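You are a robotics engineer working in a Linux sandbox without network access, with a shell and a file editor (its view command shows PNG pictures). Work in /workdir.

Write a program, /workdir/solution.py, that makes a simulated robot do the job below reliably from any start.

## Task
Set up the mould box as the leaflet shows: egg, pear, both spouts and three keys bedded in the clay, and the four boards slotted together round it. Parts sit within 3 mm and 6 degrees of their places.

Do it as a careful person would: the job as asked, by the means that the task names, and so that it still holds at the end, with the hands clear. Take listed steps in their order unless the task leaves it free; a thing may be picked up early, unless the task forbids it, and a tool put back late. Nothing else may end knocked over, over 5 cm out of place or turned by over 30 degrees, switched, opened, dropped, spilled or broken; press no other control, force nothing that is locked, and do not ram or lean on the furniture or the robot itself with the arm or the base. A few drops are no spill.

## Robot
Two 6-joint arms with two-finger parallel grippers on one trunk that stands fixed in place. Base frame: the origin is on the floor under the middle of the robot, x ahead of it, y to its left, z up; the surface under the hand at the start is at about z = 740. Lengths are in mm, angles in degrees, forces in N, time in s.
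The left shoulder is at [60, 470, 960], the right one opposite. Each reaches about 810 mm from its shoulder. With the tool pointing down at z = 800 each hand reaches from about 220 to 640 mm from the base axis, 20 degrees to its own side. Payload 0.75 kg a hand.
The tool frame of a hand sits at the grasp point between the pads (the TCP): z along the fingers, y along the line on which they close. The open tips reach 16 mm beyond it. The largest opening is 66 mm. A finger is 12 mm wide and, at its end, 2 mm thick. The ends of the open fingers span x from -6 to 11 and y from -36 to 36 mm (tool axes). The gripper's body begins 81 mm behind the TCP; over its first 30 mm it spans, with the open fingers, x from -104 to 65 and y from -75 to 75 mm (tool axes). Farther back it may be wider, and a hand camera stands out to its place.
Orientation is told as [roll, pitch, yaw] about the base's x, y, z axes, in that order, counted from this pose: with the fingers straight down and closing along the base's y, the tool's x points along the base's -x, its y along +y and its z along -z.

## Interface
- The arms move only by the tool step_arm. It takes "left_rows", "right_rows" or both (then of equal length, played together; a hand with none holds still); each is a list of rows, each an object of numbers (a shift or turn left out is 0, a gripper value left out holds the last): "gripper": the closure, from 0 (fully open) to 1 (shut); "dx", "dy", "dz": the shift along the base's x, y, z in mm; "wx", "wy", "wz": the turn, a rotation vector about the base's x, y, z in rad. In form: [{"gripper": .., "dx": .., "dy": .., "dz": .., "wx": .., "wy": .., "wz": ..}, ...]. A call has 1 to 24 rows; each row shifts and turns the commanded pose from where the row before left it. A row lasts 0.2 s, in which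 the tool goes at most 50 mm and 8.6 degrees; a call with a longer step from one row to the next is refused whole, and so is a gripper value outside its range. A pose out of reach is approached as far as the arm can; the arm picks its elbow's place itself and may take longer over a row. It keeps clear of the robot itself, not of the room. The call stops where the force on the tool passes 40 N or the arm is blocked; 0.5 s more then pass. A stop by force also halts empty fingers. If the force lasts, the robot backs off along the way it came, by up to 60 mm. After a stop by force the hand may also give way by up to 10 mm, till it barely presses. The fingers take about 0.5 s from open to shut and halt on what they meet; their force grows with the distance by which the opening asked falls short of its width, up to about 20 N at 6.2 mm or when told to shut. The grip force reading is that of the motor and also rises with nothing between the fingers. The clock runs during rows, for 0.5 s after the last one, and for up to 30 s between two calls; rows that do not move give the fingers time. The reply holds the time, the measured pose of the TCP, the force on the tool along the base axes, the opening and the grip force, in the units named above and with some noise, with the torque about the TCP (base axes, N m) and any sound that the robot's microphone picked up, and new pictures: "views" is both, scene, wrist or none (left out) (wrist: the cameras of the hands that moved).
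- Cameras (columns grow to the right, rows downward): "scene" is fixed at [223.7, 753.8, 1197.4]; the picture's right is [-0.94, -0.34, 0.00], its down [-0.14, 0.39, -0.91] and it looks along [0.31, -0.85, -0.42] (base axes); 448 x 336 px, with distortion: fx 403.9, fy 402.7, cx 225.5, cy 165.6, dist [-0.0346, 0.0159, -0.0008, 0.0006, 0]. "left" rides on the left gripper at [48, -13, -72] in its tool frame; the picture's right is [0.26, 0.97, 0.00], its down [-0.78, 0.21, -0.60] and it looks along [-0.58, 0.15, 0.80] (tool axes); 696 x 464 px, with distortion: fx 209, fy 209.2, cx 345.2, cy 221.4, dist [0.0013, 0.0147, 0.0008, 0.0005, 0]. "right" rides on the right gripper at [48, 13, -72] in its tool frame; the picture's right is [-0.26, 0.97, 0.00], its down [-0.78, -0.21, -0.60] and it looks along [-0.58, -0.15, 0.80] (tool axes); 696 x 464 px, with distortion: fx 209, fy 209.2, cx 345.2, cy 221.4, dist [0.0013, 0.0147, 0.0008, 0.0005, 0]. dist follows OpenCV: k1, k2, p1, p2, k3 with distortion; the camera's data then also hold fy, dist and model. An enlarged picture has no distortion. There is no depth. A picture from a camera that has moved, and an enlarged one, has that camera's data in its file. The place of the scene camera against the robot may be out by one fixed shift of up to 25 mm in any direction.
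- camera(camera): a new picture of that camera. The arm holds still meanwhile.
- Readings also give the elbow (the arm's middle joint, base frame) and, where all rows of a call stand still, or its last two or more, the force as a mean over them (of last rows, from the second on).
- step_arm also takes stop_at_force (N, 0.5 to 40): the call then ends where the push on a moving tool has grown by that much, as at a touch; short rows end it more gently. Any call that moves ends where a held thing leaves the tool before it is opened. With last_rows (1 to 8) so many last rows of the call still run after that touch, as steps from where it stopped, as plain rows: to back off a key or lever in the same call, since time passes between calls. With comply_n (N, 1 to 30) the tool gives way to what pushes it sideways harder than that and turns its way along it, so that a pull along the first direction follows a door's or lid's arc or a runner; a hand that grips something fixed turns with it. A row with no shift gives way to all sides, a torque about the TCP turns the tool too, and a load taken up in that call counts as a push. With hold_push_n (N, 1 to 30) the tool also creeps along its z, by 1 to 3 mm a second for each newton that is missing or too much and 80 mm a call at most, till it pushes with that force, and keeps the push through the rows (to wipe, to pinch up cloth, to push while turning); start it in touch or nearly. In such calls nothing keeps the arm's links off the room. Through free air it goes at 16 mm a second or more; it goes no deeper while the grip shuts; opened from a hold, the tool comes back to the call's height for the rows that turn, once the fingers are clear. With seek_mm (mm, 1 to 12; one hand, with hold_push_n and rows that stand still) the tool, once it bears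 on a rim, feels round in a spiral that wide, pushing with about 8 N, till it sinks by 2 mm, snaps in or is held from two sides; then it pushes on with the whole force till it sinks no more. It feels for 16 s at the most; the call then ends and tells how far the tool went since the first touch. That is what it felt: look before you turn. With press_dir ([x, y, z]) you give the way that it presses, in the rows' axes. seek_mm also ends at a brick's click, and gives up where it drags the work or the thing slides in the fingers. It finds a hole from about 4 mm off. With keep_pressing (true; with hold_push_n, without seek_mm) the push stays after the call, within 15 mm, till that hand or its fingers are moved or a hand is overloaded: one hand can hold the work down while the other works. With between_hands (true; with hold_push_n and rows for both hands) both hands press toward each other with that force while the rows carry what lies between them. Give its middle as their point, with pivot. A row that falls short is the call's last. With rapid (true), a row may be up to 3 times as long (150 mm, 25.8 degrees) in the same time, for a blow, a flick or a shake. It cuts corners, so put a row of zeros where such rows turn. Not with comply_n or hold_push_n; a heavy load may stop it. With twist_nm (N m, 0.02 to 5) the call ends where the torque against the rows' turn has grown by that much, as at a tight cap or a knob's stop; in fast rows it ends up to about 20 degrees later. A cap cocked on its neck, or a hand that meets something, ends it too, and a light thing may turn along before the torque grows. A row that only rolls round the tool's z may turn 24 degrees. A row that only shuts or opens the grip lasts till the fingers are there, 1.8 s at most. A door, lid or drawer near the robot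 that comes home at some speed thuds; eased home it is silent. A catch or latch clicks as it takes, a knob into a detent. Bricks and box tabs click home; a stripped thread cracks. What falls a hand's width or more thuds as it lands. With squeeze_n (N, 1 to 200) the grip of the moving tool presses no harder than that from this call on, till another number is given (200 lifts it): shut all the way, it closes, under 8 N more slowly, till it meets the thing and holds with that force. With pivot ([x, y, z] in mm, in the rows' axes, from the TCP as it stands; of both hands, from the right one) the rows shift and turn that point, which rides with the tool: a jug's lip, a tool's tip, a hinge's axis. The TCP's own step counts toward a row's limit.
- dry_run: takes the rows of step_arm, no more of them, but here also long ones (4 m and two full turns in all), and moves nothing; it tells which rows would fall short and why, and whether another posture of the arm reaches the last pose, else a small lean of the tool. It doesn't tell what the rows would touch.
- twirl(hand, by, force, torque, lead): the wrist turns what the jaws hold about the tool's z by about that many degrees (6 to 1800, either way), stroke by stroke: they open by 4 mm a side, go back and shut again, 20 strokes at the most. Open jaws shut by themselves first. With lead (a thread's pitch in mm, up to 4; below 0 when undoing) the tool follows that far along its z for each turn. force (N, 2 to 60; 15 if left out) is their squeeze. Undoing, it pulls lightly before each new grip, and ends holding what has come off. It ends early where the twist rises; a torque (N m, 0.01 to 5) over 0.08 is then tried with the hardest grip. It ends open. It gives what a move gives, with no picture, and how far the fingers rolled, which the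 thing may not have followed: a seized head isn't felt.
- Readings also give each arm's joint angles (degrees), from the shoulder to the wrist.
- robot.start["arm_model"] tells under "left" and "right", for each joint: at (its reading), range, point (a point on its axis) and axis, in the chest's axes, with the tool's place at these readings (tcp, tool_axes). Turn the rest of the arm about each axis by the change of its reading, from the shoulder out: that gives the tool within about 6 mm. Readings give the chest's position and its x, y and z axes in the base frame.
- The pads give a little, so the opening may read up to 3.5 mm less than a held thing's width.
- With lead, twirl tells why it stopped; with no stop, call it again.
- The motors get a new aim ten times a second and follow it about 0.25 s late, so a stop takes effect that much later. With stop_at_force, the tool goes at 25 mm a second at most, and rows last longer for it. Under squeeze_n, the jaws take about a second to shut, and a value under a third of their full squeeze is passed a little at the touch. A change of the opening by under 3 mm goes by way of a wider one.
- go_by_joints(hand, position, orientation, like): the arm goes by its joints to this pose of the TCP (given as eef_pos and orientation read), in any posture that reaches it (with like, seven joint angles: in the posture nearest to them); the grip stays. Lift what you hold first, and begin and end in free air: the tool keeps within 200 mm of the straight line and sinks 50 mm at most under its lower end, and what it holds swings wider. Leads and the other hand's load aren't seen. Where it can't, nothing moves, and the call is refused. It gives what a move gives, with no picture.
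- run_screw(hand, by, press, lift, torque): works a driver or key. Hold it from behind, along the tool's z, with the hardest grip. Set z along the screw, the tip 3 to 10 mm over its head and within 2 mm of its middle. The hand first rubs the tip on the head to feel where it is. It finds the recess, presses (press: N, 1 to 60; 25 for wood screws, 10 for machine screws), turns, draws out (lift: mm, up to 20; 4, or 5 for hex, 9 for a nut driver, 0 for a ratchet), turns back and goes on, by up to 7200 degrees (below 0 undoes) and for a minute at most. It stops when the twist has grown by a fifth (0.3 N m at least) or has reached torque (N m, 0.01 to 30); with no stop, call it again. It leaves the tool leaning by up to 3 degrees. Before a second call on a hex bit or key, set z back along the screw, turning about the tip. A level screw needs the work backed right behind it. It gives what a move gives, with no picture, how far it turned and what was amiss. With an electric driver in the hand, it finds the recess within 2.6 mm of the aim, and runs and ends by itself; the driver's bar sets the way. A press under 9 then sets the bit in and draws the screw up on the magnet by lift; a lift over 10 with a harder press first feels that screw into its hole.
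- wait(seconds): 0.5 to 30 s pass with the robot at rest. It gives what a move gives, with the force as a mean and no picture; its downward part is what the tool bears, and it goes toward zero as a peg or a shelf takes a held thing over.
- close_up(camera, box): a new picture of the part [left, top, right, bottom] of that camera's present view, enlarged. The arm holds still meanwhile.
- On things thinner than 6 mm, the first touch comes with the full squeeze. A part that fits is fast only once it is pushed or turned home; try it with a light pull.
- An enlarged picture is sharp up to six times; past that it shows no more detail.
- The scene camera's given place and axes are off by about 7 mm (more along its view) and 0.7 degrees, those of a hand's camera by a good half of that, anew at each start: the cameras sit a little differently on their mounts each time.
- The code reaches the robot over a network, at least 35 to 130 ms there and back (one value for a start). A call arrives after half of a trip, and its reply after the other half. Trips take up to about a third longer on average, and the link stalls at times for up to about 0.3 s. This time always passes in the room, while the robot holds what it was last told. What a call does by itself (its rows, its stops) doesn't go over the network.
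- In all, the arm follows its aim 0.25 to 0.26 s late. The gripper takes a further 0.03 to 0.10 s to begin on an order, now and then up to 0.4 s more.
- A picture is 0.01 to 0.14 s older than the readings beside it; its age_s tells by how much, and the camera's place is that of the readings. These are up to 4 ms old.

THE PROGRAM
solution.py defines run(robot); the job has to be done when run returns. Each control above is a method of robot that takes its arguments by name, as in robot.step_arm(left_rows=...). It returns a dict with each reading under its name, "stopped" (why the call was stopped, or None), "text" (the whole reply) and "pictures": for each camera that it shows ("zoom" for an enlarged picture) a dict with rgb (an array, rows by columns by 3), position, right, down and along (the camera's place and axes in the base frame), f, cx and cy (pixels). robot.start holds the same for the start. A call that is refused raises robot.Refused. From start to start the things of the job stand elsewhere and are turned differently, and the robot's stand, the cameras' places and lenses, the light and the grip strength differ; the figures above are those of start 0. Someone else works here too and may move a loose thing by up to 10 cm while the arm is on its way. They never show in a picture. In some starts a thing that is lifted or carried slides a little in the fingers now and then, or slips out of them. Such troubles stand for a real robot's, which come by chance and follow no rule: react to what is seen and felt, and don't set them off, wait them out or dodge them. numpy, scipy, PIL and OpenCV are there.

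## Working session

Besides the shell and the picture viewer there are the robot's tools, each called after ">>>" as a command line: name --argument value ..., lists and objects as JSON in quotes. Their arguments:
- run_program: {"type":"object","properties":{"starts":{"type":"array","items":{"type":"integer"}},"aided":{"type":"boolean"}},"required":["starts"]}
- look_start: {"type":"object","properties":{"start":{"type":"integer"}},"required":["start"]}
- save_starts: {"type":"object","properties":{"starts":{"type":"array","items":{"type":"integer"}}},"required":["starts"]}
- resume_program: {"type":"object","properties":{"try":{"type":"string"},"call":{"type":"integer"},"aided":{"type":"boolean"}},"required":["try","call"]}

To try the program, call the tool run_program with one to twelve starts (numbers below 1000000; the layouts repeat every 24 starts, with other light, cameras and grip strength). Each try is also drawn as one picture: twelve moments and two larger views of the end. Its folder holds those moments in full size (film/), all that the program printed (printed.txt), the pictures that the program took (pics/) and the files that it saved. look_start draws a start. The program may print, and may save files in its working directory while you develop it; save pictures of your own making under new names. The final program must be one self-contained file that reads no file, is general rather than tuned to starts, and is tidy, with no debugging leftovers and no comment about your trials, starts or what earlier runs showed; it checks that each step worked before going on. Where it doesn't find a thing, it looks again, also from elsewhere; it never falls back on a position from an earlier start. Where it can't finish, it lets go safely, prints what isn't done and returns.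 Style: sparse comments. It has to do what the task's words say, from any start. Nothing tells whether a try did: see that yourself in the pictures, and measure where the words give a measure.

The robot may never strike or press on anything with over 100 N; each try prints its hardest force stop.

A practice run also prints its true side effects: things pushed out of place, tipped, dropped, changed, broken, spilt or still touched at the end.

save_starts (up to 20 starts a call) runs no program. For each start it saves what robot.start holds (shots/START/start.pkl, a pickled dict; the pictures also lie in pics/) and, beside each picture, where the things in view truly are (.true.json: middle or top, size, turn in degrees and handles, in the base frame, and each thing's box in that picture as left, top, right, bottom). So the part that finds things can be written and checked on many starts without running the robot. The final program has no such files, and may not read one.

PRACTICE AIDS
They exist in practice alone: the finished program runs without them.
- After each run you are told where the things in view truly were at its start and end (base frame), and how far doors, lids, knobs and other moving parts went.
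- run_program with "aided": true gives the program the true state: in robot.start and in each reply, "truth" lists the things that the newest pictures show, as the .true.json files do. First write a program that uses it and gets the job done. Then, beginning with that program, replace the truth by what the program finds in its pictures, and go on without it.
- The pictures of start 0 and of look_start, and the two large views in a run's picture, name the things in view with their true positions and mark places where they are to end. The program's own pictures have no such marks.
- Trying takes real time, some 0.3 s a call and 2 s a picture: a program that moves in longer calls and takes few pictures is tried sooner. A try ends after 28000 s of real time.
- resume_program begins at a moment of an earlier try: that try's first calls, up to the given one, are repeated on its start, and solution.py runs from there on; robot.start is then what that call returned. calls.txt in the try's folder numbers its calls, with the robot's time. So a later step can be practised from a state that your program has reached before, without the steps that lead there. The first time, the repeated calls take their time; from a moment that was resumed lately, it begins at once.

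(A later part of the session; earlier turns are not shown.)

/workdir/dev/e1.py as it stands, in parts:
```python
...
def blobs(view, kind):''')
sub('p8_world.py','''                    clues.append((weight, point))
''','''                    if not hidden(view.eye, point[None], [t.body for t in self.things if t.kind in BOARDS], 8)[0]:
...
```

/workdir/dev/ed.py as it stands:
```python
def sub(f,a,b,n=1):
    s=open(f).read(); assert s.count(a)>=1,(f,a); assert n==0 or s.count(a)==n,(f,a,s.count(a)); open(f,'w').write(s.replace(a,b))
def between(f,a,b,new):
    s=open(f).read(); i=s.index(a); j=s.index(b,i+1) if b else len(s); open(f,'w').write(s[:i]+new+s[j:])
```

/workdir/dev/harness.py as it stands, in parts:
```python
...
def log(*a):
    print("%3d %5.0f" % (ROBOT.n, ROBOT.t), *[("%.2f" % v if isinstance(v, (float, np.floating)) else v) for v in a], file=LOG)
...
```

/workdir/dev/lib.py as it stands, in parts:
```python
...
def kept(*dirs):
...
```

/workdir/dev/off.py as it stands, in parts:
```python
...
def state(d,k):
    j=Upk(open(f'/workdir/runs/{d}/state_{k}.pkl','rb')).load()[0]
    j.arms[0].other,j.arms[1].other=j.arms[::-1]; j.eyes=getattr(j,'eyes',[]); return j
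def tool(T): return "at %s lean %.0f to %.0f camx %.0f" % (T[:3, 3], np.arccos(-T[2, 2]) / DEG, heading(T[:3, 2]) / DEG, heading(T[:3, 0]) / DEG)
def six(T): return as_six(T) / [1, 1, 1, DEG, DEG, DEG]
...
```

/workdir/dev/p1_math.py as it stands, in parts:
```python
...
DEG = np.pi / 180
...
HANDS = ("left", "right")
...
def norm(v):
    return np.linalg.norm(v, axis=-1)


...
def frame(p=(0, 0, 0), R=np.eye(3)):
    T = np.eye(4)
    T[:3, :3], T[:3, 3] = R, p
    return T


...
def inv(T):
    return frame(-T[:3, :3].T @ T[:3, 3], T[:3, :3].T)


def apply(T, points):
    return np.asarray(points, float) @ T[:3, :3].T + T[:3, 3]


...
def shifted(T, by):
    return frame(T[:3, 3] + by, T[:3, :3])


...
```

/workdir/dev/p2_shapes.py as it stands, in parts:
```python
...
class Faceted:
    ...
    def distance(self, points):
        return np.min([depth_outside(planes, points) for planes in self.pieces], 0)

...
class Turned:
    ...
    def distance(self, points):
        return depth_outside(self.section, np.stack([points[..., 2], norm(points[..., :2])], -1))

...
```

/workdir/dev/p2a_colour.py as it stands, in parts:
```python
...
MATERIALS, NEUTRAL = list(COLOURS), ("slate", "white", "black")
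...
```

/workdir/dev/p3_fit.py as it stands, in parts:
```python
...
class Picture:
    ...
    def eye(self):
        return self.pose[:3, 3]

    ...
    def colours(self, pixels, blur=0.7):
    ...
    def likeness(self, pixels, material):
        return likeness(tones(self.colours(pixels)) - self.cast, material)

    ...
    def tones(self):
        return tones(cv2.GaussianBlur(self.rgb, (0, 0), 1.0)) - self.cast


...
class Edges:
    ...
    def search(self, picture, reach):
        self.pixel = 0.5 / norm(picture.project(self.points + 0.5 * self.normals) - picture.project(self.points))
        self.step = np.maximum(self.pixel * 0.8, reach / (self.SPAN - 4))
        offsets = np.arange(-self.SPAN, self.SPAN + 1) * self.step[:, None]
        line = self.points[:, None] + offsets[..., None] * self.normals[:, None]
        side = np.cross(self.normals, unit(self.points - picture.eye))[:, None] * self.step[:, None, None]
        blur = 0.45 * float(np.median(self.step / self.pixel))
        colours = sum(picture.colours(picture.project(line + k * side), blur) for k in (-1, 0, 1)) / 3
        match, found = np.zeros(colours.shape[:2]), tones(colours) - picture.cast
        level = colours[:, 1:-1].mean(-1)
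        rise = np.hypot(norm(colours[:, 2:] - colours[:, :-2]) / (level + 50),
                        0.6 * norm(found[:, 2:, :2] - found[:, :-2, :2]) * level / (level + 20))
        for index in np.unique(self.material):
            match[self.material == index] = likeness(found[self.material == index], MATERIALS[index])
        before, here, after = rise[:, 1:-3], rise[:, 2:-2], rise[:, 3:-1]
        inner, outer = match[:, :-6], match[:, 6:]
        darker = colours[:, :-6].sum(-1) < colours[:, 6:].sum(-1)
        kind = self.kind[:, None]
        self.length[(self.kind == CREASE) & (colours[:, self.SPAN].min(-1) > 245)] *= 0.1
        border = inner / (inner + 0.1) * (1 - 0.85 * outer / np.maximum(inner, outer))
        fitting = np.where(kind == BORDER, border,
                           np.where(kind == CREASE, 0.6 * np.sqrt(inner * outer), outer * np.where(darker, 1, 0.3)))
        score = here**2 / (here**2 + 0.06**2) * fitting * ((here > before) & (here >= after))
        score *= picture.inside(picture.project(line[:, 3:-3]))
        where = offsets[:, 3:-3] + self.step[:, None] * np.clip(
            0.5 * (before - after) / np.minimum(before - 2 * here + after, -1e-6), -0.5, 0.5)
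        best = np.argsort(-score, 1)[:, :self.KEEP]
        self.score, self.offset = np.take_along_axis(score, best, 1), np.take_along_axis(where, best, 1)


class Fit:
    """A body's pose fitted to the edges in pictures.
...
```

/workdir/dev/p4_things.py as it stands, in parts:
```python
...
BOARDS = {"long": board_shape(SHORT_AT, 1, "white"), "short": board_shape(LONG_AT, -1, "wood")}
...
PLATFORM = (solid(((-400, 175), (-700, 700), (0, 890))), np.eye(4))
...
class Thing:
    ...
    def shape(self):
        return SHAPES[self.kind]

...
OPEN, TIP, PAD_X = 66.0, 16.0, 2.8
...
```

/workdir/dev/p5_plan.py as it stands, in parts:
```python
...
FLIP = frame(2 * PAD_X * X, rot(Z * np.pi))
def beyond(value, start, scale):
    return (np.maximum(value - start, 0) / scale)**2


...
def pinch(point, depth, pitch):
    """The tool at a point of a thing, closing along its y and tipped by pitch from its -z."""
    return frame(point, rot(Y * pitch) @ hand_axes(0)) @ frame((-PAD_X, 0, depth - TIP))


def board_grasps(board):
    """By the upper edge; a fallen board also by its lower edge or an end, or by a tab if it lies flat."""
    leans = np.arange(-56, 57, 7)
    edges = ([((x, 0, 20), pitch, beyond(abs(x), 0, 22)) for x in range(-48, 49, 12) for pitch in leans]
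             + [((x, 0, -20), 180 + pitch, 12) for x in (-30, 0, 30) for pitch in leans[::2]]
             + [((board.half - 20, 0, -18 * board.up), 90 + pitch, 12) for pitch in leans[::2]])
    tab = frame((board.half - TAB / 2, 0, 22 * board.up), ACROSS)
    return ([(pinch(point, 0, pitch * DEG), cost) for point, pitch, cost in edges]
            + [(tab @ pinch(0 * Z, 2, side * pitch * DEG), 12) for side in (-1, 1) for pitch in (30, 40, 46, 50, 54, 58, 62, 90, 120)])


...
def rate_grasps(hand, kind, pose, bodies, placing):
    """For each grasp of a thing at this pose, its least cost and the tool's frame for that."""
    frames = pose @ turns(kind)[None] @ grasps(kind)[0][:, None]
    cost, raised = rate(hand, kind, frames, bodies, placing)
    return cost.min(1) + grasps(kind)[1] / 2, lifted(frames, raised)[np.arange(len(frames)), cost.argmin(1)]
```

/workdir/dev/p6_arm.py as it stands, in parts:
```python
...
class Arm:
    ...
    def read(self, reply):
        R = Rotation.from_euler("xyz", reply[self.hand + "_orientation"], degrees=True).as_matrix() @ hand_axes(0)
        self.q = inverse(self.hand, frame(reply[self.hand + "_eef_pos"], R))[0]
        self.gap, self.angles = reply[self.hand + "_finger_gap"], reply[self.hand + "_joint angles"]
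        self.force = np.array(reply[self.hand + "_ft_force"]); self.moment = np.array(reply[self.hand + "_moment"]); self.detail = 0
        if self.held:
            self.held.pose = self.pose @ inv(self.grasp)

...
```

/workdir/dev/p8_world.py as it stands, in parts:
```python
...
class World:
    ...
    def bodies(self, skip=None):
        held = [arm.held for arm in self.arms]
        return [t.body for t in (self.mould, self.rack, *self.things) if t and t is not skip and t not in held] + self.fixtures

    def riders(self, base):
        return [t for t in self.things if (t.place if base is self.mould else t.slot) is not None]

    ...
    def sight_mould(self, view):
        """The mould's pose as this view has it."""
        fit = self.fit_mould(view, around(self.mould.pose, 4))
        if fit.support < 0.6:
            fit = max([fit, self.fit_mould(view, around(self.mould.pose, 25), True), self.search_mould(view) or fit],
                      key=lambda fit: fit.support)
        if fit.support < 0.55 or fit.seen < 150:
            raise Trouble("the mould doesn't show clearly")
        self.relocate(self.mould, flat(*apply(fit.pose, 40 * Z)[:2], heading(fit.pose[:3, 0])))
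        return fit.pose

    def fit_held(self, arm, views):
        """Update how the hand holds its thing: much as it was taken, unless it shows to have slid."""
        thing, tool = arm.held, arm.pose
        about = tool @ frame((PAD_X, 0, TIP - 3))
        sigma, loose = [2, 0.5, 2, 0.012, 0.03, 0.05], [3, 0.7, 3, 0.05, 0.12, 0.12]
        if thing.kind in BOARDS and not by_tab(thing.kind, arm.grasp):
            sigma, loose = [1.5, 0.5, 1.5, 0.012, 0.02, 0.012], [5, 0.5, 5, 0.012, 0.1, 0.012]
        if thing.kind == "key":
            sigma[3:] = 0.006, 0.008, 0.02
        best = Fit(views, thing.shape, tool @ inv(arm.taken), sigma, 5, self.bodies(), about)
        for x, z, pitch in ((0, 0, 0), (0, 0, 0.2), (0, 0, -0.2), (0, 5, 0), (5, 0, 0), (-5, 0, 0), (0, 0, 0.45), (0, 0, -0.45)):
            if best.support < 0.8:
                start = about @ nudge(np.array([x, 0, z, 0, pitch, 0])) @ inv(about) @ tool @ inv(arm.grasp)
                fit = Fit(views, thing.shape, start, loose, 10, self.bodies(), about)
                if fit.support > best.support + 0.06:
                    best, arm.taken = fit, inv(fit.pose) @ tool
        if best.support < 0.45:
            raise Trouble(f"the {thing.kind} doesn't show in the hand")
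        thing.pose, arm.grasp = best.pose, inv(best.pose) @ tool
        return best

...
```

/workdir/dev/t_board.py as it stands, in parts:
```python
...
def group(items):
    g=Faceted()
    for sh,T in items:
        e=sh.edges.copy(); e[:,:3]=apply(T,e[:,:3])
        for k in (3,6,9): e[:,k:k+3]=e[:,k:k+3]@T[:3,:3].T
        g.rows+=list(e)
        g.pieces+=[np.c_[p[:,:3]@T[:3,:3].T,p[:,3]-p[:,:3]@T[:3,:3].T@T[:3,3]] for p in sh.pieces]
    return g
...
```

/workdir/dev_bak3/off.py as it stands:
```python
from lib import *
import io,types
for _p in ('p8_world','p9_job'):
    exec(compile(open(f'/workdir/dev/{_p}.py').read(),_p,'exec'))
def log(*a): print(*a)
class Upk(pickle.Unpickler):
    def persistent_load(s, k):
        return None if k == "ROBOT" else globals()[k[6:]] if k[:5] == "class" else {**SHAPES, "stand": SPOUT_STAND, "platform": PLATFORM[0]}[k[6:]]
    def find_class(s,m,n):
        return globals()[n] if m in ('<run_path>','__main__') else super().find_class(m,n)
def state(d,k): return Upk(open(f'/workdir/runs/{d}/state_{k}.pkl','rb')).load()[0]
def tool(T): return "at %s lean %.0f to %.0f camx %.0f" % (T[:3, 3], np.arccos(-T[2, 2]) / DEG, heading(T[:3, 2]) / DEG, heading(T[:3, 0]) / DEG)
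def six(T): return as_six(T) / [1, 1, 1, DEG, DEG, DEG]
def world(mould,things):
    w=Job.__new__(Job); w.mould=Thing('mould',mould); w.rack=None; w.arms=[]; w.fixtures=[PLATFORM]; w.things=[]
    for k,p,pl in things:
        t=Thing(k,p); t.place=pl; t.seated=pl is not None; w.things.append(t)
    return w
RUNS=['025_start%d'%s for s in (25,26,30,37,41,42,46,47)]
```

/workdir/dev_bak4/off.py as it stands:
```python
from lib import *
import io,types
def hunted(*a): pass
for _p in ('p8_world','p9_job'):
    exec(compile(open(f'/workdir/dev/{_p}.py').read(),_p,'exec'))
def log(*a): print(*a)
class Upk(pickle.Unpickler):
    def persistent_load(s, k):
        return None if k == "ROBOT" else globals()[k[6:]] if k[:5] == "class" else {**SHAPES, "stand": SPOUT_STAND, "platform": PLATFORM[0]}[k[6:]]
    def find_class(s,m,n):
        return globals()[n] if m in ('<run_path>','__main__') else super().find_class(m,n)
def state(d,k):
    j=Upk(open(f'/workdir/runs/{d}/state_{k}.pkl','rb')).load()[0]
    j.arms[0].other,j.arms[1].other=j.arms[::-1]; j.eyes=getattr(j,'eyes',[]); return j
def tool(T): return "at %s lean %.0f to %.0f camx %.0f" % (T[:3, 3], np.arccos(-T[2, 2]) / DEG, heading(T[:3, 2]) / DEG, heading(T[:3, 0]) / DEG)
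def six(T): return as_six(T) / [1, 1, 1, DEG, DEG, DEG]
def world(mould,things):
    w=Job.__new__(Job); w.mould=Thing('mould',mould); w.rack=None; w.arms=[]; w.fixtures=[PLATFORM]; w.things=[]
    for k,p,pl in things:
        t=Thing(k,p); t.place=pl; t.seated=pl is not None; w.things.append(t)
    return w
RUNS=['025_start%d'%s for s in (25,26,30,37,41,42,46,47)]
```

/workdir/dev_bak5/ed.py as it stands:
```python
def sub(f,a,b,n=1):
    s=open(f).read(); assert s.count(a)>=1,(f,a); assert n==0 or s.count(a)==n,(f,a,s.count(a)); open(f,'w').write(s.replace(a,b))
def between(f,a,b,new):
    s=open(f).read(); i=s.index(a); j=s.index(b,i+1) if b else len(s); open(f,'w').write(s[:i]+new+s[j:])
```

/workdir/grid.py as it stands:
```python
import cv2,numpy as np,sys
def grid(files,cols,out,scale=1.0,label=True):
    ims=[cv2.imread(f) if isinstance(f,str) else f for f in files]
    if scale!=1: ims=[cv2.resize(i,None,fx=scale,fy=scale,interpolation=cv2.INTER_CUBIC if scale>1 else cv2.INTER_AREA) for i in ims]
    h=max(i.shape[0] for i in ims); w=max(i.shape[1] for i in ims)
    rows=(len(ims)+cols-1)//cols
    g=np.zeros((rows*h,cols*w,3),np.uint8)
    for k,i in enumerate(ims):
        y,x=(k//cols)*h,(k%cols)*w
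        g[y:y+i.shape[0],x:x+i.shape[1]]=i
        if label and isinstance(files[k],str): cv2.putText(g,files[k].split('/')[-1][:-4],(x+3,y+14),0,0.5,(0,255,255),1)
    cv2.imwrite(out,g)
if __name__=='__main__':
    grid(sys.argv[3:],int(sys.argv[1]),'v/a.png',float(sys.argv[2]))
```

```bash
cd /workdir; cat > dev/t_spout.py <<'E'
import glob,re,os,sys
import numpy as np
num=lambda s:[float(x) for x in s.replace(',',' ').split()]
for d in sorted(sum((glob.glob('/workdir/runs/%s*'%a) for a in sys.argv[1:]),[])):
    f=d+'/log.txt'
    if not os.path.exists(f): continue
    L=open(f).read().splitlines(); seq={2:[],3:[]}; cur=None
    for i,l in enumerate(L):
        m=re.search(r'=== plan (\d+)',l)
        if m: cur=int(m.group(1))
        if cur in (2,3):
            m=re.search(r'delivery station 0 .*raised ([\d.]+) .*lean (\d+) to (-?\d+) camx (-?\d+)',l)
            if m: seq[cur].append('| r%.0f l%s'%(float(m.group(1)),m.group(2)))
            m=re.search(r'held spout 2.*axis \[(.*?)\]',l)
            if m: ax=num(m.group(1))
            if ' lower True miss (' in l:
                lag=re.findall(r'\[([-\d. ]+)\]',l.split('))')[-1].split(' F ')[0])
                seq[cur].append('pitch%.0f lag%s'%(np.degrees(np.arcsin(ax[2])),num(lag[-1])))
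            if ' slide ' in l: seq[cur].append('PUSH')
        m=re.match(r'\s*(\d+)\s+(\d+) set ([23]) spout (\w+)',l)
        if m and 'truth' in L[i+1]:
            a,b=[num(x) for x in re.findall(r'\[(.*?)\]',L[i+1])]
            seq[int(m.group(3))].append('%ss:%.1f'%(m.group(2),b[1]-a[1]-44))
    for k in seq:
        if seq[k]: print(os.path.basename(d),k,' '.join(seq[k]))
E
python3 dev/t_spout.py 025 030 031 033 | cut -c1-200
```

```text
025_start25 2 | r11 l33 pitch21 lag[-0.8, 1.0, -0.4] PUSH
025_start25 3 | r6 l25 pitch-21 lag[0.5, -1.0, 0.8] PUSH
025_start26 2 | r9 l21 pitch12 lag[-1.1, -0.3, 0.0] PUSH
025_start26 3 | r11 l29 pitch13 lag[-0.7, 1.8, 1.0] PUSH
025_start30 2 | r9 l33 pitch-28 lag[1.8, -0.6, 0.0] PUSH
025_start30 3 | r9 l23 pitch-21 lag[-0.5, 0.8, 0.5] PUSH
025_start41 2 | r8 l47 pitch42 lag[0.5, 0.0, -0.5]
025_start42 2 | r6 l12 pitch-8 lag[-0.4, 1.0, -1.0] PUSH
025_start42 3 | r3 l2 pitch-0 lag[-0.8, -0.4, -0.1]
025_start46 2 | r10 l33 pitch-29 lag[-1.2, -0.6, -2.4] PUSH
025_start46 3 | r8 l23 | r8 l29 pitch-29 lag[-1.5, 0.6, -0.0] PUSH
025_start47 2 | r4 l14 pitch13 lag[0.2, 1.5, 0.7] PUSH
025_start47 3 | r4 l15 pitch13 lag[1.0, 0.6, 2.0] PUSH PUSH
030_start25 2 | r11 l30 | r12 l29 pitch13 lag[-0.3, 0.5, 1.5] 532s:6.1 PUSH 562s:-1.1 1100s:-0.9
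030_start25 3 | r7 l23 pitch-21 lag[0.5, 1.3, -0.4] 851s:7.7 PUSH 871s:-0.4 1100s:-0.4
030_start3 2 | r5 l20 pitch19 lag[1.0, -0.3, 0.7] 509s:10.7 PUSH 529s:0.7
030_start3 3 | r10 l27 pitch19 lag[-0.1, 0.1, -0.1] 630s:10.8 PUSH 651s:2.8 657s:2.8 PUSH 677s:0.8
030_start30 2 | r4 l14 | r6 l14 pitch-19 lag[-0.7, -0.6, 0.8] 418s:10.8 PUSH 437s:-1.3 891s:10.9 925s:-2.4 948s:-2.3
030_start30 3 | r4 l50 | r1 l3 pitch-1 lag[0.7, 0.2, 0.5] 550s:3.2 562s:3.2 891s:5.3 945s:-1.9 948s:-1.9
030_start46 2 | r6 l9 | r5 l22 pitch-21 lag[-1.0, 0.1, 0.2] 498s:12.1 PUSH 517s:-1.1
030_start46 3 | r6 l7
031_start27 2 | r11 l37 pitch27 lag[-0.1, 0.3, 1.6] 357s:10.6 360s:10.6 PUSH 396s:2.6 400s:2.6 PUSH 418s:0.5 612s:0.5 963s:-0.4
031_start27 3 | r11 l29 pitch14 lag[1.0, -0.7, -0.5] 473s:0.8 612s:1.8 963s:-0.2
031_start28 2 | r5 l2 pitch-1 lag[-0.4, 0.5, -0.5] 252s:9.7 PUSH 272s:-2.2 494s:-1.4 910s:-1.4
031_start28 3 | r5 l9 pitch-7 lag[-1.9, 1.7, -0.2] 316s:10.2 PUSH 336s:-2.0 494s:-2.1 910s:-2.1
031_start34 2 | r6 l14 pitch15 lag[-0.1, -0.1, 0.6] 338s:11.1 PUSH 358s:4.1 363s:4.1 PUSH 382s:8.0 PUSH 402s:4.1 405s:4.0 PUSH 424s:1.1 730s:7.1 752s:1.0 774s:1.0 1100s:1.1
031_start34 3 | r11 l36 pitch15 lag[-1.7, -1.0, 1.9] 472s:4.3 475s:4.2 PUSH 506s:1.2 730s:6.2 770s:0.2 774s:0.2 1100s:0.2
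031_start35 2 | r8 l22 pitch14 lag[-0.8, 1.1, 2.5] 345s:11.1 PUSH 372s:0.2 681s:3.3
031_start35 3 | r7 l28 pitch21 lag[-1.2, -0.5, 0.4] 416s:4.4 420s:4.4 PUSH 446s:2.4 681s:3.4
031_start40 2 | r7 l28 pitch21 lag[-1.2, 0.2, -0.4] 355s:0.0 588s:6.1 616s:1.1 619s:1.1 1011s:1.0
031_start40 3 | r13 l35 pitch19 lag[-0.4, -0.1, -1.3] 407s:5.2 PUSH 439s:0.3 588s:0.3 619s:0.3 1011s:0.2
031_start43 2 | r9 l22 pitch20 lag[-0.1, 0.3, 0.0] 277s:1.6 440s:1.6 817s:1.6
031_start43 3 | r12 l30 pitch21 lag[-0.1, 0.6, 1.2] 330s:1.0 440s:1.0 817s:1.0
031_start45 2 | r7 l15 pitch-6 lag[0.6, -0.3, -0.6] 297s:0.2 527s:0.2
031_start45 3 | r6 l6 pitch0 lag[-1.8, 0.4, 1.7] 333s:11.0 PUSH 352s:-2.0 527s:-2.0
031_start53 2 | r10 l37 312s:9.5 PUSH 332s:-1.5 580s:-1.4 1041s:-0.5
031_start53 3 | r8 l29 pitch27 lag[-0.4, -1.2, 0.9] 384s:-1.5 580s:-1.5 1041s:-0.5
031_start55 2 | r6 l9 pitch8 lag[0.4, 0.4, 0.6] 217s:11.0 PUSH 238s:3.0 456s:9.0 486s:1.0 490s:1.0 811s:1.0
031_start55 3 | r4 l2 pitch-0 lag[-0.3, 0.3, 0.1] 269s:6.0 PUSH 290s:0.0 456s:0.0 490s:0.0 811s:1.0
033_start100 2 | r5 l2 pitch-0 lag[0.5, 0.3, -0.7] 259s:2.7 262s:2.7 PUSH 284s:-1.4 484s:-1.4 902s:-1.4
033_start100 3 | r6 l13 pitch-6 lag[-0.3, -0.4, 0.7] 339s:-0.1 484s:-0.1 902s:0.0
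033_start101 2 | r10 l37 pitch27 lag[-0.1, -1.0, -0.9] 334s:12.5 PUSH 373s:2.5 604s:3.5 1050s:0.6
033_start101 3 | r7 l26 pitch20 lag[-1.6, -0.9, 1.2] 424s:0.5 604s:0.5 1050s:0.5
033_start103 2 | r6 l9 pitch8 lag[-2.2, 0.8, 1.1] 332s:6.0 336s:6.0 PUSH 359s:2.0 647s:3.0 696s:4.0 1127s:1.0
033_start103 3 | r4 l2 pitch-1 lag[0.6, 0.5, 0.8] 405s:11.0 PUSH 429s:0.0 647s:8.0 666s:8.0 690s:-1.0 696s:-1.0 1127s:-1.0
033_start104 2 | r3 l2 pitch-1 lag[-0.2, 1.3, -0.0] 293s:10.5 PUSH 332s:2.3 337s:2.3 586s:6.3 595s:6.4 618s:2.3 624s:2.2 646s:1.2 674s:2.3 1078s:0.3
033_start104 3 | r7 l10 pitch0 lag[-0.5, -1.0, -0.4] 414s:1.7 586s:4.9 595s:4.9 669s:-0.2 674s:-0.2 1078s:-0.3
033_start106 2 | r4 l13 pitch13 lag[-0.9, -0.5, 0.0] 440s:11.1 PUSH 464s:6.0 PUSH 488s:2.0
033_start106 3 | r11 l37 pitch15 lag[-2.8, 0.5, 4.1] 536s:2.2
033_start107 2 | r13 l39 pitch26 lag[-1.7, -0.8, 1.4] 338s:0.1 627s:1.2
033_start107 3 | r9 l26 pitch14 lag[-1.7, -0.6, 0.9] 380s:11.4 PUSH 404s:4.4 412s:4.4 PUSH 438s:2.4 627s:2.3
033_start96 2 | r13 l36 pitch20 lag[1.5, -0.9, -0.5] 386s:10.5 PUSH 421s:1.5 642s:1.5 691s:1.5 1163s:0.5
033_start96 3 | r10 l27 pitch7 lag[-1.1, -0.3, 1.3] 474s:1.6 642s:3.6 650s:3.6 687s:-0.4 691s:-0.3 1163s:0.6
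033_start97 2 | r7 l24 pitch21 lag[-0.4, -0.3, 0.4] 427s:0.3 667s:8.6 682s:8.6 703s:0.6 737s:0.6 1206s:0.6
033_start97 3 | r14 l35 pitch20 lag[-0.6, -0.2, -2.1] 486s:10.3 PUSH 521s:0.1 667s:8.1 682s:8.1 731s:0.1 737s:0.1 1206s:0.1
033_start99 2 | r12 l35 pitch19 lag[0.4, -0.3, -0.7] 386s:6.0 PUSH 424s:1.0 753s:3.1
033_start99 3 | r9 l22 pitch12 lag[-0.7, 1.1, 2.4] 488s:10.2 PUSH 511s:5.2 519s:5.3 PUSH 543s:-1.8 753s:-1.8
```

```bash
cd /workdir; cat > dev/t_slip.py <<'E'
import glob,re,os,sys
import numpy as np
num=lambda s:[float(x) for x in s.replace(',',' ').split()]
rows=[]
for d in sorted(sum((glob.glob('/workdir/runs/%s*'%a) for a in sys.argv[1:]),[])):
    f=d+'/log.txt'
    if not os.path.exists(f): continue
    cur=None
    for l in open(f):
        m=re.search(r'^\s*(\d+).*=== plan (\d+) (\w+) (\w+)',l)
        if m:
            cur=None
            if m.group(3) in('long','short'): cur=[os.path.basename(d),m.group(1),m.group(3),[],[]]; rows.append(cur)
        m=re.search(r'held (long|short) \d ([\d.]+) .*gap ([\d.]+) at \[(.*?)\] axis \[(.*?)\] shift \[(.*?)\]',l)
        if m and cur:
            at,ax,sh=num(m.group(4)),num(m.group(5)),num(m.group(6))
            if float(m.group(3))>13: continue
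            rel=np.array([2.8,0,13])-at
            off=rel[0]*ax[2]-rel[2]*ax[0]
            cur[3].append((off,np.degrees(np.arctan2(ax[0],-ax[2])),sh[4],float(m.group(2))))
        if cur and 'TROUBLE' in l: cur[4].append(l.split('TROUBLE')[1].strip()[:40])
for r in sorted([r for r in rows if r[3]],key=lambda r:abs(r[3][0][0])):
    h=r[3]; drift=h[-1][1]-h[0][1]
    if abs(h[0][0])>14 or abs(drift)>3 or abs(h[0][2])>3 or r[4]: print(r[0],r[1],r[2],'off %.0f pitch %.0f first %.1f drift %.1f sup %.2f'%(h[0][0],h[0][1],h[0][2],drift,min(x[3] for x in h)),r[4][:2])
print(len(rows))
E
python3 dev/t_slip.py 025 031 033 | cut -c1-200; ./L 033_start96 "plan|lower|TROUBLE|held|hunt|refit|deliv" 420 560 200 | grep -B4 -A8 "show in the hand"
```

```text
031_start43 444 short off 0 pitch 35 first -0.0 drift 0.6 sup 0.85 ["no hand can reach the key's place", "no hand can reach the key's place"]
031_start34 610 short off 1 pitch 14 first -0.2 drift 0.0 sup 0.86 ["the short doesn't show in the hand"]
031_start45 413 short off 1 pitch 22 first -0.5 drift -0.5 sup 0.85 ["no hand can reach the short's place", "no hand can reach the short's place"]
025_start47 528 short off -1 pitch -1 first 0.4 drift 0.9 sup 0.86 ['no hand can push there', 'no hand can push there']
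025_start26 649 short off -2 pitch 15 first -0.8 drift -1.2 sup 0.75 ['the left arm stopped: stopped in row 8 (', 'no short was found']
025_start25 501 long off 2 pitch 28 first -0.1 drift -2.8 sup 0.85 ['no way to bring the short to its place']
033_start104 512 short off 2 pitch 28 first -0.1 drift 0.3 sup 0.76 ["the rack doesn't show clearly"]
033_start101 458 short off 3 pitch 21 first -0.3 drift -3.7 sup 0.67 []
033_start103 506 short off 3 pitch 51 first -16.4 drift 0.5 sup 0.72 ["the short doesn't show in the hand"]
031_start27 494 short off 4 pitch 17 first 22.2 drift -3.3 sup 0.82 []
033_start96 429 short off 6 pitch 3 first -3.2 drift -0.5 sup 0.70 []
033_start96 486 short off 6 pitch 41 first -9.1 drift -0.1 sup 0.75 ["the short doesn't show in the hand"]
033_start99 793 long off -11 pitch 42 first 0.2 drift 16.0 sup 0.56 ["the long doesn't go into its place"]
033_start99 698 long off -12 pitch 42 first 0.2 drift 16.1 sup 0.58 ["the long doesn't go into its place"]
033_start97 538 short off 13 pitch -0 first -5.0 drift 14.6 sup 0.69 ["the short can't be put down as it is hel"]
033_start97 512 short off 13 pitch 38 first -17.0 drift 0.6 sup 0.68 ["the short doesn't show in the hand"]
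033_start107 401 long off 14 pitch 41 first 1.0 drift 4.5 sup 0.62 ["the long doesn't go into its place"]
031_start40 417 long off 14 pitch 34 first 0.5 drift 3.9 sup 0.72 []
033_start96 516 short off -14 pitch -14 first -0.0 drift 0.2 sup 0.81 []
033_start107 628 long off 14 pitch 41 first 0.8 drift 6.2 sup 0.62 ["the long doesn't go into its place"]
031_start55 339 long off 14 pitch 35 first 0.3 drift 0.9 sup 0.73 []
033_start101 328 long off 15 pitch 42 first 0.1 drift 2.1 sup 0.59 []
033_start100 268 long off 15 pitch 34 first 1.3 drift 1.6 sup 0.80 []
031_start28 383 long off 17 pitch 33 first 2.2 drift 3.0 sup 0.67 []
031_start27 377 long off 25 pitch 48 first -5.6 drift 21.4 sup 0.61 []
033_start99 989 long off 25 pitch 30 first -1.7 drift 3.1 sup 0.69 ["the long doesn't go into its place"]
033_start99 382 long off 25 pitch 27 first 0.6 drift 6.0 sup 0.69 ["the long doesn't go into its place"]
033_start99 498 long off 25 pitch 28 first -0.0 drift 0.1 sup 0.70 ["the long doesn't go into its place"]
033_start99 600 long off 26 pitch 28 first 0.4 drift 6.2 sup 0.67 ["the long doesn't go into its place"]
033_start107 529 long off -26 pitch -42 first -0.3 drift -1.3 sup 0.69 ["the long doesn't go into its place"]
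033_start99 893 long off 26 pitch 28 first -0.2 drift 38.0 sup 0.63 ["something is in the left hand's way"]
033_start107 344 long off 26 pitch 57 first -14.6 drift 16.9 sup 0.64 ["the mould doesn't show clearly"]
031_start34 501 long off 26 pitch 28 first -0.1 drift 0.3 sup 0.79 []
033_start107 853 long off 27 pitch 40 first 1.8 drift 2.5 sup 0.67 ["the long doesn't go into its place"]
033_start107 746 long off 27 pitch 39 first 2.5 drift 4.5 sup 0.69 ["the long doesn't go into its place"]
033_start101 308 long off 34 pitch 46 first -11.2 drift 1.8 sup 0.83 []
031_start27 358 long off 37 pitch 36 first -1.1 drift 0.4 sup 0.81 []
031_start53 346 long off 38 pitch 35 first -0.0 drift 1.0 sup 0.52 []
033_start96 352 long off 38 pitch 42 first 0.3 drift 1.5 sup 0.71 []
033_start107 951 long off 49 pitch 42 first 0.3 drift 0.8 sup 0.71 ["the long doesn't go into its place"]
113
491 1006 refit support 0.61 501.34
491 1006 refit short [496.7 225.7 788.8]
497 1018 held short 1 0.75 160.34 gap 8.30 at [-32.6 -1.7 62. ] axis [0.662, -0.037, -0.749] shift [-21.9 -2.6 30.5 -2.8 -9.1 0.1] one [-0.3 -1. -0.7] 0.66
497 1018 delivery station 0 of 1 raised 0.00 at [479. 70.7 865.9] lean 42 to 1 camx -3
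503 1038 TROUBLE the short doesn't show in the hand
503 1038 delivery station 5 of 24 raised 0.00 at [365.9 152.3 847.9] lean 42 to -146 camx -150
508 1058 held short 1 0.84 172.63 gap 8.30 at [-37.6 -0.8 80.9] axis [0.66, -0.047, -0.749] shift [-5.2 0.2 18.8 -0.7 0.1 -0.2] one [-1.6 -0.7 -1.9] 0.11
511 1064 lower True miss None [-0.6 -0.8 -0.7] [-0.3 -0.1 -1. ] F [-0.2 -0.4 1.2]
514 1069 === plan 10 short left cost 0.72 1 at [360.9 144.9 813.9] lean 21 to -150 camx -150
516 1072 refit support 0.67 480.42
516 1072 refit short [331.7 129.5 780.2]
516 1072 TROUBLE the short has moved
516 1072 === plan 10 short left cost 0.90 1 at [343. 136.1 816.4] lean 14 to -150 camx 30
```

```bash
cd /workdir; ./L 033_start96 "plan|held|refit|deliv" 480 497 200;  ./L 033_start97 "plan|held|refit|deliv|TROU|lower" 510 575 200; python3 grid.py 2 0.9 runs/033_start96/o497_held0.jpg runs/033_start96/o508_held0.jpg runs/033_start97/o52*_held0.jpg runs/033_start103/o51*_held0.jpg
```

```text
486 988 === plan 10 short left cost 0.72 1 at [498.6 228.4 821.9] lean 21 to -119 camx -119
491 1006 refit support 0.61 501.34
491 1006 refit short [496.7 225.7 788.8]
497 1018 held short 1 0.75 160.34 gap 8.30 at [-32.6 -1.7 62. ] axis [0.662, -0.037, -0.749] shift [-21.9 -2.6 30.5 -2.8 -9.1 0.1] one [-0.3 -1. -0.7] 0.66
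497 1018 delivery station 0 of 1 raised 0.00 at [479. 70.7 865.9] lean 42 to 1 camx -3
512 1004 === plan 10 short left cost 0.72 1 at [449.2 242.8 821.9] lean 21 to -98 camx -98
515 1014 refit support 0.61 485.09
515 1014 refit short [447.9 234.1 788.7]
521 1030 held short 1 0.68 181.72 gap 8.90 at [-23.4 -1.4 68.2] axis [0.614, -0.042, -0.788] shift [-14.3 -2.3 37.9 -2.8 -17. -0. ] one [ 0.2 0.2 -1.6] 0.58
521 1030 delivery station 0 of 1 raised 0.00 at [415.3 16.1 866.1] lean 38 to -74 camx -79
525 1041 TROUBLE the short doesn't show in the hand
525 1041 delivery station 10 of 21 raised 0.00 at [497.2 255.4 848.1] lean 38 to -86 camx -91
529 1054 held short 1 0.81 183.93 gap 8.90 at [-25.7 -1. 70.2] axis [0.622, -0.054, -0.781] shift [-1.7 -0.3 2.3 -0.6 -0.6 -0.3] one [-0.2 0.2 -3.1] 0.72
533 1063 lower True miss None [-0.4 0.1 -0.1] [-0.2 0.3 -0.5] F [ 1. -0.3 0.9]
536 1068 === plan 10 short left cost 0.72 1 at [501.6 240.4 813.9] lean 21 to -90 camx -90
538 1070 refit support 0.60 559.45
538 1070 refit short [502.5 250.6 781. ]
538 1070 TROUBLE the short has moved
538 1070 === plan 10 short left cost 1.02 1 at [501.7 270.9 815. ] lean 21 to -88 camx -88
541 1074 refit support 0.61 525.93
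541 1074 refit short [502.9 250.9 781.5]
547 1088 held short 1 0.69 177.18 gap 8.20 at [15.6 -1. 31.9] axis [-0.001, -0.003, -1.0] shift [-0.8 -0.8 -1.7 -0.8 -5. -0.8] one [0.1 0.5 1.3] 0.50
547 1088 TROUBLE the short can't be put down as it is held
548 1091 delivery station 7 of 21 raised 0.00 at [513. 221.9 811.9] lean 0 to -14 camx -121
551 1095 held short 1 0.86 236.87 gap 8.20 at [17.6 -0.3 38.8] axis [0.251, -0.002, -0.968] shift [ 7.2 0.6 4.2 0. -14.6 0.7] one [-0.6 -1.1 -0.5] 1.39
555 1103 lower True miss None [-0.6 -0.7 -1.7] [-0.4 -1.6 2.8] F [-4.3 2.6 6.7]
558 1109 === plan 10 short left cost 0.72 1 at [501.8 199.1 813.9] lean 21 to 60 camx 60
561 1118 refit support 0.90 542.44
561 1118 refit short [509.7 213.2 780.5]
567 1130 held short 1 0.86 255.09 gap 8.20 at [-3.4 -0.4 32.9] axis [0.349, 0.003, -0.937] shift [ 0.6 -0.4 -2.2 0.1 0.4 -0.1] one [-0.3 -0.1 1.1] 0.26
567 1130 delivery station 0 of 1 raised 0.00 at [422.7 2.1 830. ] lean 20 to -78 camx -78
574 1149 held short 2 0.91 1034.86 gap 8.20 at [-3.3 -0.3 36. ] axis [0.35, 0.007, -0.937] shift [ 0.2 0.2 3.1 0.3 -0.1 -0.2] one [0.2 0.8 2.1] 0.23
```

View /workdir/v/a.png

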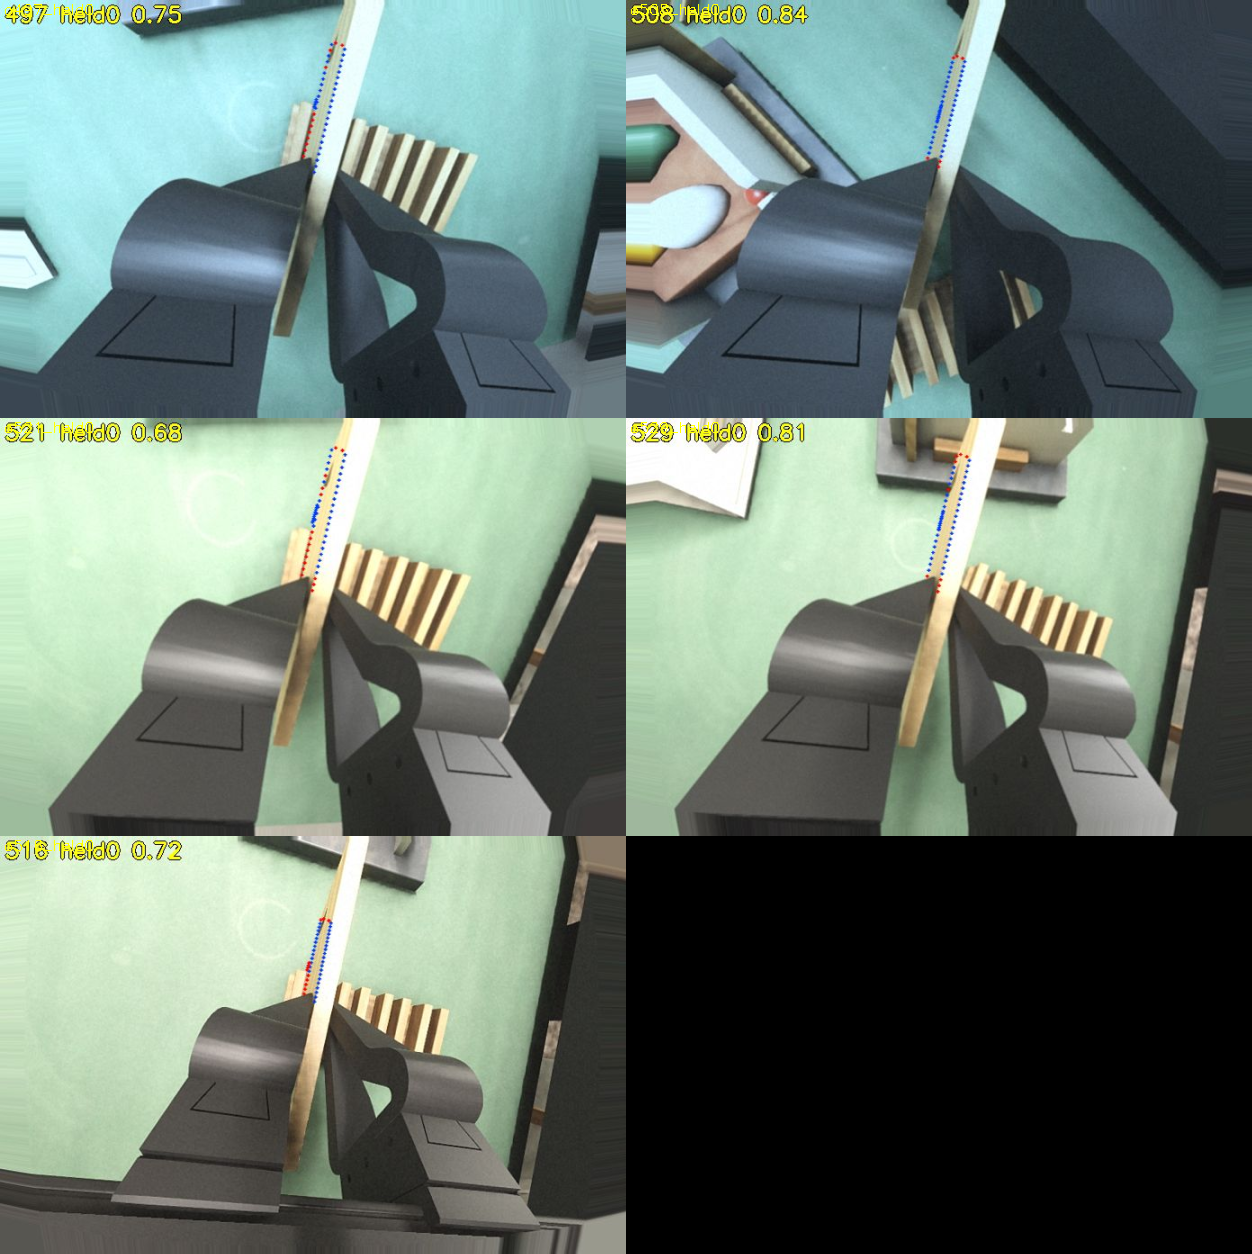

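```bash
cd /workdir/dev; cat > t_glare.py <<'E'
from off import *
for d,n,pts in (('033_start96',497,[(400,20),(390,60),(375,120),(362,170),(352,210),(378,60)]),('033_start97',521,[(400,20),(390,60),(375,120),(362,170),(352,210),(378,60)])):
    for _,what,kind,m,views,pose,mould,things in kept(d):
        if m==n:
            v=views[0]
            for x,y in pts: print(d,(x,y),v.rgb[y,x],v.tones[y,x],likeness(v.tones[y,x],'wood').round(2),v.cast)
E
python3 t_glare.py
```

```text
033_start96 (400, 20) [240. 255. 255.] [  0.08   0.16 254.  ] 0.06 [-0.19 -0.05  0.  ]
033_start96 (390, 60) [235. 254. 253.] [  0.08   0.16 254.72] 0.06 [-0.19 -0.05  0.  ]
033_start96 (375, 120) [233. 253. 253.] [  0.06   0.17 253.7 ] 0.05 [-0.19 -0.05  0.  ]
033_start96 (362, 170) [233. 254. 255.] [  0.06   0.17 254.42] 0.04 [-0.19 -0.05  0.  ]
033_start96 (352, 210) [194. 202. 182.] [  0.25   0.22 198.06] 0.96 [-0.19 -0.05  0.  ]
033_start96 (378, 60) [198. 212. 184.] [  0.27   0.32 211.64] 0.4 [-0.19 -0.05  0.  ]
033_start97 (400, 20) [254. 255. 255.] [ -0.01  -0.05 254.53] 0.02 [0.01 0.05 0.  ]
033_start97 (390, 60) [254. 253. 254.] [ -0.01  -0.05 254.54] 0.02 [0.01 0.05 0.  ]
033_start97 (375, 120) [255. 255. 255.] [ -0.01  -0.05 254.56] 0.02 [0.01 0.05 0.  ]
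033_start97 (362, 170) [253. 252. 240.] [  0.08   0.04 253.66] 0.06 [0.01 0.05 0.  ]
033_start97 (352, 210) [232. 207. 157.] [  0.48   0.1  234.02] 1.0 [0.01 0.05 0.  ]
033_start97 (378, 60) [255. 251. 213.] [  0.26   0.15 253.6 ] 1.0 [0.01 0.05 0.  ]
```

```bash
cd /workdir/dev; cat > /tmp/e.py <<'E'
from ed import *
sub('p3_fit.py',"""        inner, outer = match[:, :-6], match[:, 6:]
""","""        burnt = np.median(colours, -1) > 248
        pale = np.maximum(match, 0.3 * burnt * (self.material == MATERIALS.index("wood"))[:, None])
        inner, outer = pale[:, :-6], match[:, 6:]
""")
sub('p3_fit.py',"(colours[:, self.SPAN].min(-1) > 245)]","burnt[:, self.SPAN]]")
sub('p3_fit.py',"0.6 * np.sqrt(inner * outer)","0.6 * np.sqrt(inner * pale[:, 6:])")
sub('p8_world.py',"                if fit.support > best.support + 0.06:","                if fit.support > best.support + 0.06 and thing.shape.distance((inv(fit.pose) @ about)[:3, 3]) < 0:")
sub('p8_world.py',"fit.support < 0.55 or fit.seen < 150:","fit.support < 0.55 or fit.seen < 90:")
sub('p5_plan.py',"beyond(abs(x), 0, 22)","beyond(abs(x), 0, 18)")
E
PYTHONPATH=. python3 /tmp/e.py; cat > t_glare.py <<'E'
from off import *
for d,n in (('033_start96',497),('033_start97',521),('033_start103',516),('033_start97',547),('031_start27',503)):
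    for _,what,kind,m,views,pose,mould,things in kept(d):
        if m==n:
            v=views[0]; T=v.tool
            g=T@inv(pinch(np.array([0,0,20.]),0,-21*DEG)); 
            best=None
            for fl in (np.eye(4),FLIP):
              for p in (-21,21):
                g=T@inv(pinch(np.array([0,0,20.]),0,p*DEG)@fl)
                f=Fit([v],BOARDS['short'],g,[1.5, 0.5, 1.5, 0.012, 0.02, 0.012],5,[],T@frame((PAD_X,0,TIP-3))); print(d,n,p,round(f.support,2),round(f.seen),f.shift.round(2))
E
python3 t_glare.py; cd ..; ./L 033_start106 "plan|TROUBLE|hunt|disl|refit" 250 378 200 | head -30
```

```text
033_start96 497 -21 0.61 151 [-0.29 -0.26 -0.77  0.02  0.   -0.  ]
033_start96 497 21 0.7 245 [ 1.22 -0.23 -2.63  0.    0.   -0.  ]
033_start96 497 -21 0.7 245 [ 1.22 -0.23 -2.63  0.    0.   -0.  ]
033_start96 497 21 0.61 151 [-0.29 -0.26 -0.77  0.02  0.   -0.  ]
033_start97 521 -21 0.45 164 [ 0.24 -0.98  0.42  0.01  0.   -0.01]
033_start97 521 21 0.75 225 [ 0.32 -0.14 -2.42  0.01 -0.   -0.  ]
033_start97 521 -21 0.75 225 [ 0.32 -0.14 -2.42  0.01 -0.   -0.  ]
033_start97 521 21 0.45 164 [ 0.24 -0.98  0.42  0.01  0.   -0.01]
033_start103 516 -21 0.46 181 [-0.37 -0.54  1.24  0.01 -0.01 -0.01]
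033_start103 516 21 0.64 247 [-1.53 -0.54  1.76 -0.01 -0.04 -0.  ]
033_start103 516 -21 0.64 247 [-1.53 -0.54  1.76 -0.01 -0.04 -0.  ]
033_start103 516 21 0.46 181 [-0.37 -0.54  1.24  0.01 -0.01 -0.01]
033_start97 547 -21 0.71 163 [-0.47 -0.84 -1.23 -0.01 -0.   -0.03]
033_start97 547 21 0.76 263 [ 1.26 -0.29 -1.54 -0.    0.   -0.  ]
033_start97 547 -21 0.76 263 [ 1.26 -0.29 -1.54 -0.    0.   -0.  ]
033_start97 547 21 0.71 163 [-0.47 -0.84 -1.23 -0.01 -0.   -0.03]
253 536 === plan 4 key left cost 5.79 1 at [643.9 119.5 767.9] lean 31 to -37 camx -162
258 554 TROUBLE the key is not where it was
264 563 hunt first key
267 567 hunt key 2 0.93 177.50 [688. 204.1 757.3] y [-0.94, -0.33, -0.01] z [-0.01, -0.01, 1.0] truth [[637.0, -73.0, 753.0], 0), [487.0, -93.0, 753.0], 0), [691.0, 207.0, 753.0], 0)]
267 567 === plan 4 key right cost 6.80 1 at [473.5 -93.5 764.1] lean 40 to -4 camx -4
272 591 refit support 0.90 83.67
272 591 refit key [481.5 -94.7 754.6]
305 644 === plan 5 key right cost 4.27 1 at [625.4 -84.2 765.6] lean 34 to 45 camx 44
309 664 refit support 0.87 82.40
309 664 refit key [633. -77.6 755.5]
334 702 dislodged key False
334 702 TROUBLE no hand can take the key
340 721 hunt first key
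343 725 hunt key 2 0.94 176.06 [688.3 204.5 752. ] y [-0.94, -0.34, 0.0] z [0.01, -0.02, 1.0] truth [[451.0, 14.0, 790.0], 0), [543.0, 61.0, 790.0], 0), [691.0, 207.0, 753.0], 0)]
343 725 dislodged key False
343 725 TROUBLE no hand can take the key
347 739 hunt first key
350 744 hunt key 2 0.93 176.22 [687.1 203.9 753.7] y [-0.4, -0.91, 0.06] z [0.1, 0.02, 1.0] truth [[451.0, 14.0, 790.0], 0), [543.0, 61.0, 790.0], 0), [691.0, 207.0, 753.0], 0)]
350 744 dislodged key False
350 744 TROUBLE no hand can take the key
354 761 hunt first key
357 766 hunt key 2 0.91 163.28 [685.5 202.9 759.8] y [0.64, 0.77, -0.02] z [0.01, 0.03, 1.0] truth [[451.0, 14.0, 790.0], 0), [543.0, 61.0, 790.0], 0), [691.0, 207.0, 753.0], 0)]
357 766 dislodged key False
357 766 TROUBLE no hand can take the key
361 786 hunt first key
364 790 hunt key 2 0.90 174.85 [688.5 203.8 753.7] y [0.07, -1.0, -0.05] z [0.01, -0.05, 1.0] truth [[451.0, 14.0, 790.0], 0), [543.0, 61.0, 790.0], 0), [691.0, 207.0, 753.0], 0)]
364 790 dislodged key False
364 790 TROUBLE no hand can take the key
368 811 hunt first key
371 816 hunt key 2 0.95 158.01 [687.8 203.9 755.4] y [0.62, 0.78, 0.01] z [-0.01, -0.01, 1.0] truth [[451.0, 14.0, 790.0], 0), [543.0, 61.0, 790.0], 0), [691.0, 207.0, 753.0], 0)]
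```

```bash
cd /workdir/dev; cat > /tmp/e.py <<'E'
from ed import *
sub('p8_world.py',"""                if fit.support > best.support + 0.06 and thing.shape.distance((inv(fit.pose) @ about)[:3, 3]) < 0:
""","""                pinched = apply(inv(fit.pose), about[:3, 3])
                if thing.shape.distance(pinched) < 0 and fit.support > best.support + 0.06 + norm(fit.shift[:3]) / 120:
""")
E
PYTHONPATH=. python3 /tmp/e.py; cat > t_key.py <<'E'
from off import *
j=state('033_start106',6)
k=[t for t in j.things if t.kind=='key' and t.place is None][0]
print(k.pose[:3,3], six(j.rack.pose), six(j.mould.pose))
for name,B in (('all',j.bodies(k)),('none',[PLATFORM]),('no boards',[b for b in j.bodies(k) if b[0] not in BOARDS.values()])):
    c,F=rate_grasps('left','key',k.pose,B,False); print(name,c.min(),tool(F[c.argmin()]))
for d in (38,80,120):
    sh=d*j.rack.pose[:3,1]*-np.sign(j.rack.pose[0,1])
    B=[(t.shape,shifted(t.pose,sh)) for t in [j.rack]+j.riders(j.rack)]+[j.mould.body]
    c,F=rate_grasps('left','key',k.pose,B,False); print(d,c.min(),tool(F[c.argmin()]))
print('reach map (free table), key upright / lying')
for x in (640,680,700,720,740,760):
    print(x,[round(float(min(rate_grasps(h,'key',frame((x,y,753)),[PLATFORM],False)[0].min() for h in HANDS)),1) for y in (0,50,100,150,200,300,400)])
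E
python3 t_key.py; cd ..; python3 grid.py 2 0.9 runs/033_start106/o343_hunt*.jpg runs/033_start106/film/*1[12]*
```

```text
[687.97 204.12 757.28] [570.52 318.28 740.     0.     0.   -58.82] [497.78  62.31 740.    -0.    -0.   -94.85]
all inf at [686.87 206.63 771.3 ] lean 1 to 38 camx -70
none 1.5157170658396235 at [678.14 206.53 767.15] lean 36 to -14 camx -15
no boards 2.117915259038086 at [682.78 206.08 770.41] lean 35 to -21 camx 157
38 inf at [686.87 206.63 771.3 ] lean 1 to 38 camx -70
80 inf at [686.87 206.63 771.3 ] lean 1 to 38 camx -70
120 3.218507024892829 at [684.06 207.95 770.44] lean 35 to -45 camx 133
reach map (free table), key upright / lying
640 [inf, 5.1, 2.1, 0.9, 0.5, 0.2, 0.1]
680 [inf, inf, 6.3, 2.9, 1.4, 0.6, 0.3]
700 [inf, inf, inf, 4.9, 2.6, 0.9, 0.5]
720 [inf, inf, inf, 10.3, 4.5, 1.6, 1.0]
740 [inf, inf, inf, inf, 10.0, 3.1, 1.7]
760 [inf, inf, inf, inf, inf, 6.0, 3.3]
```

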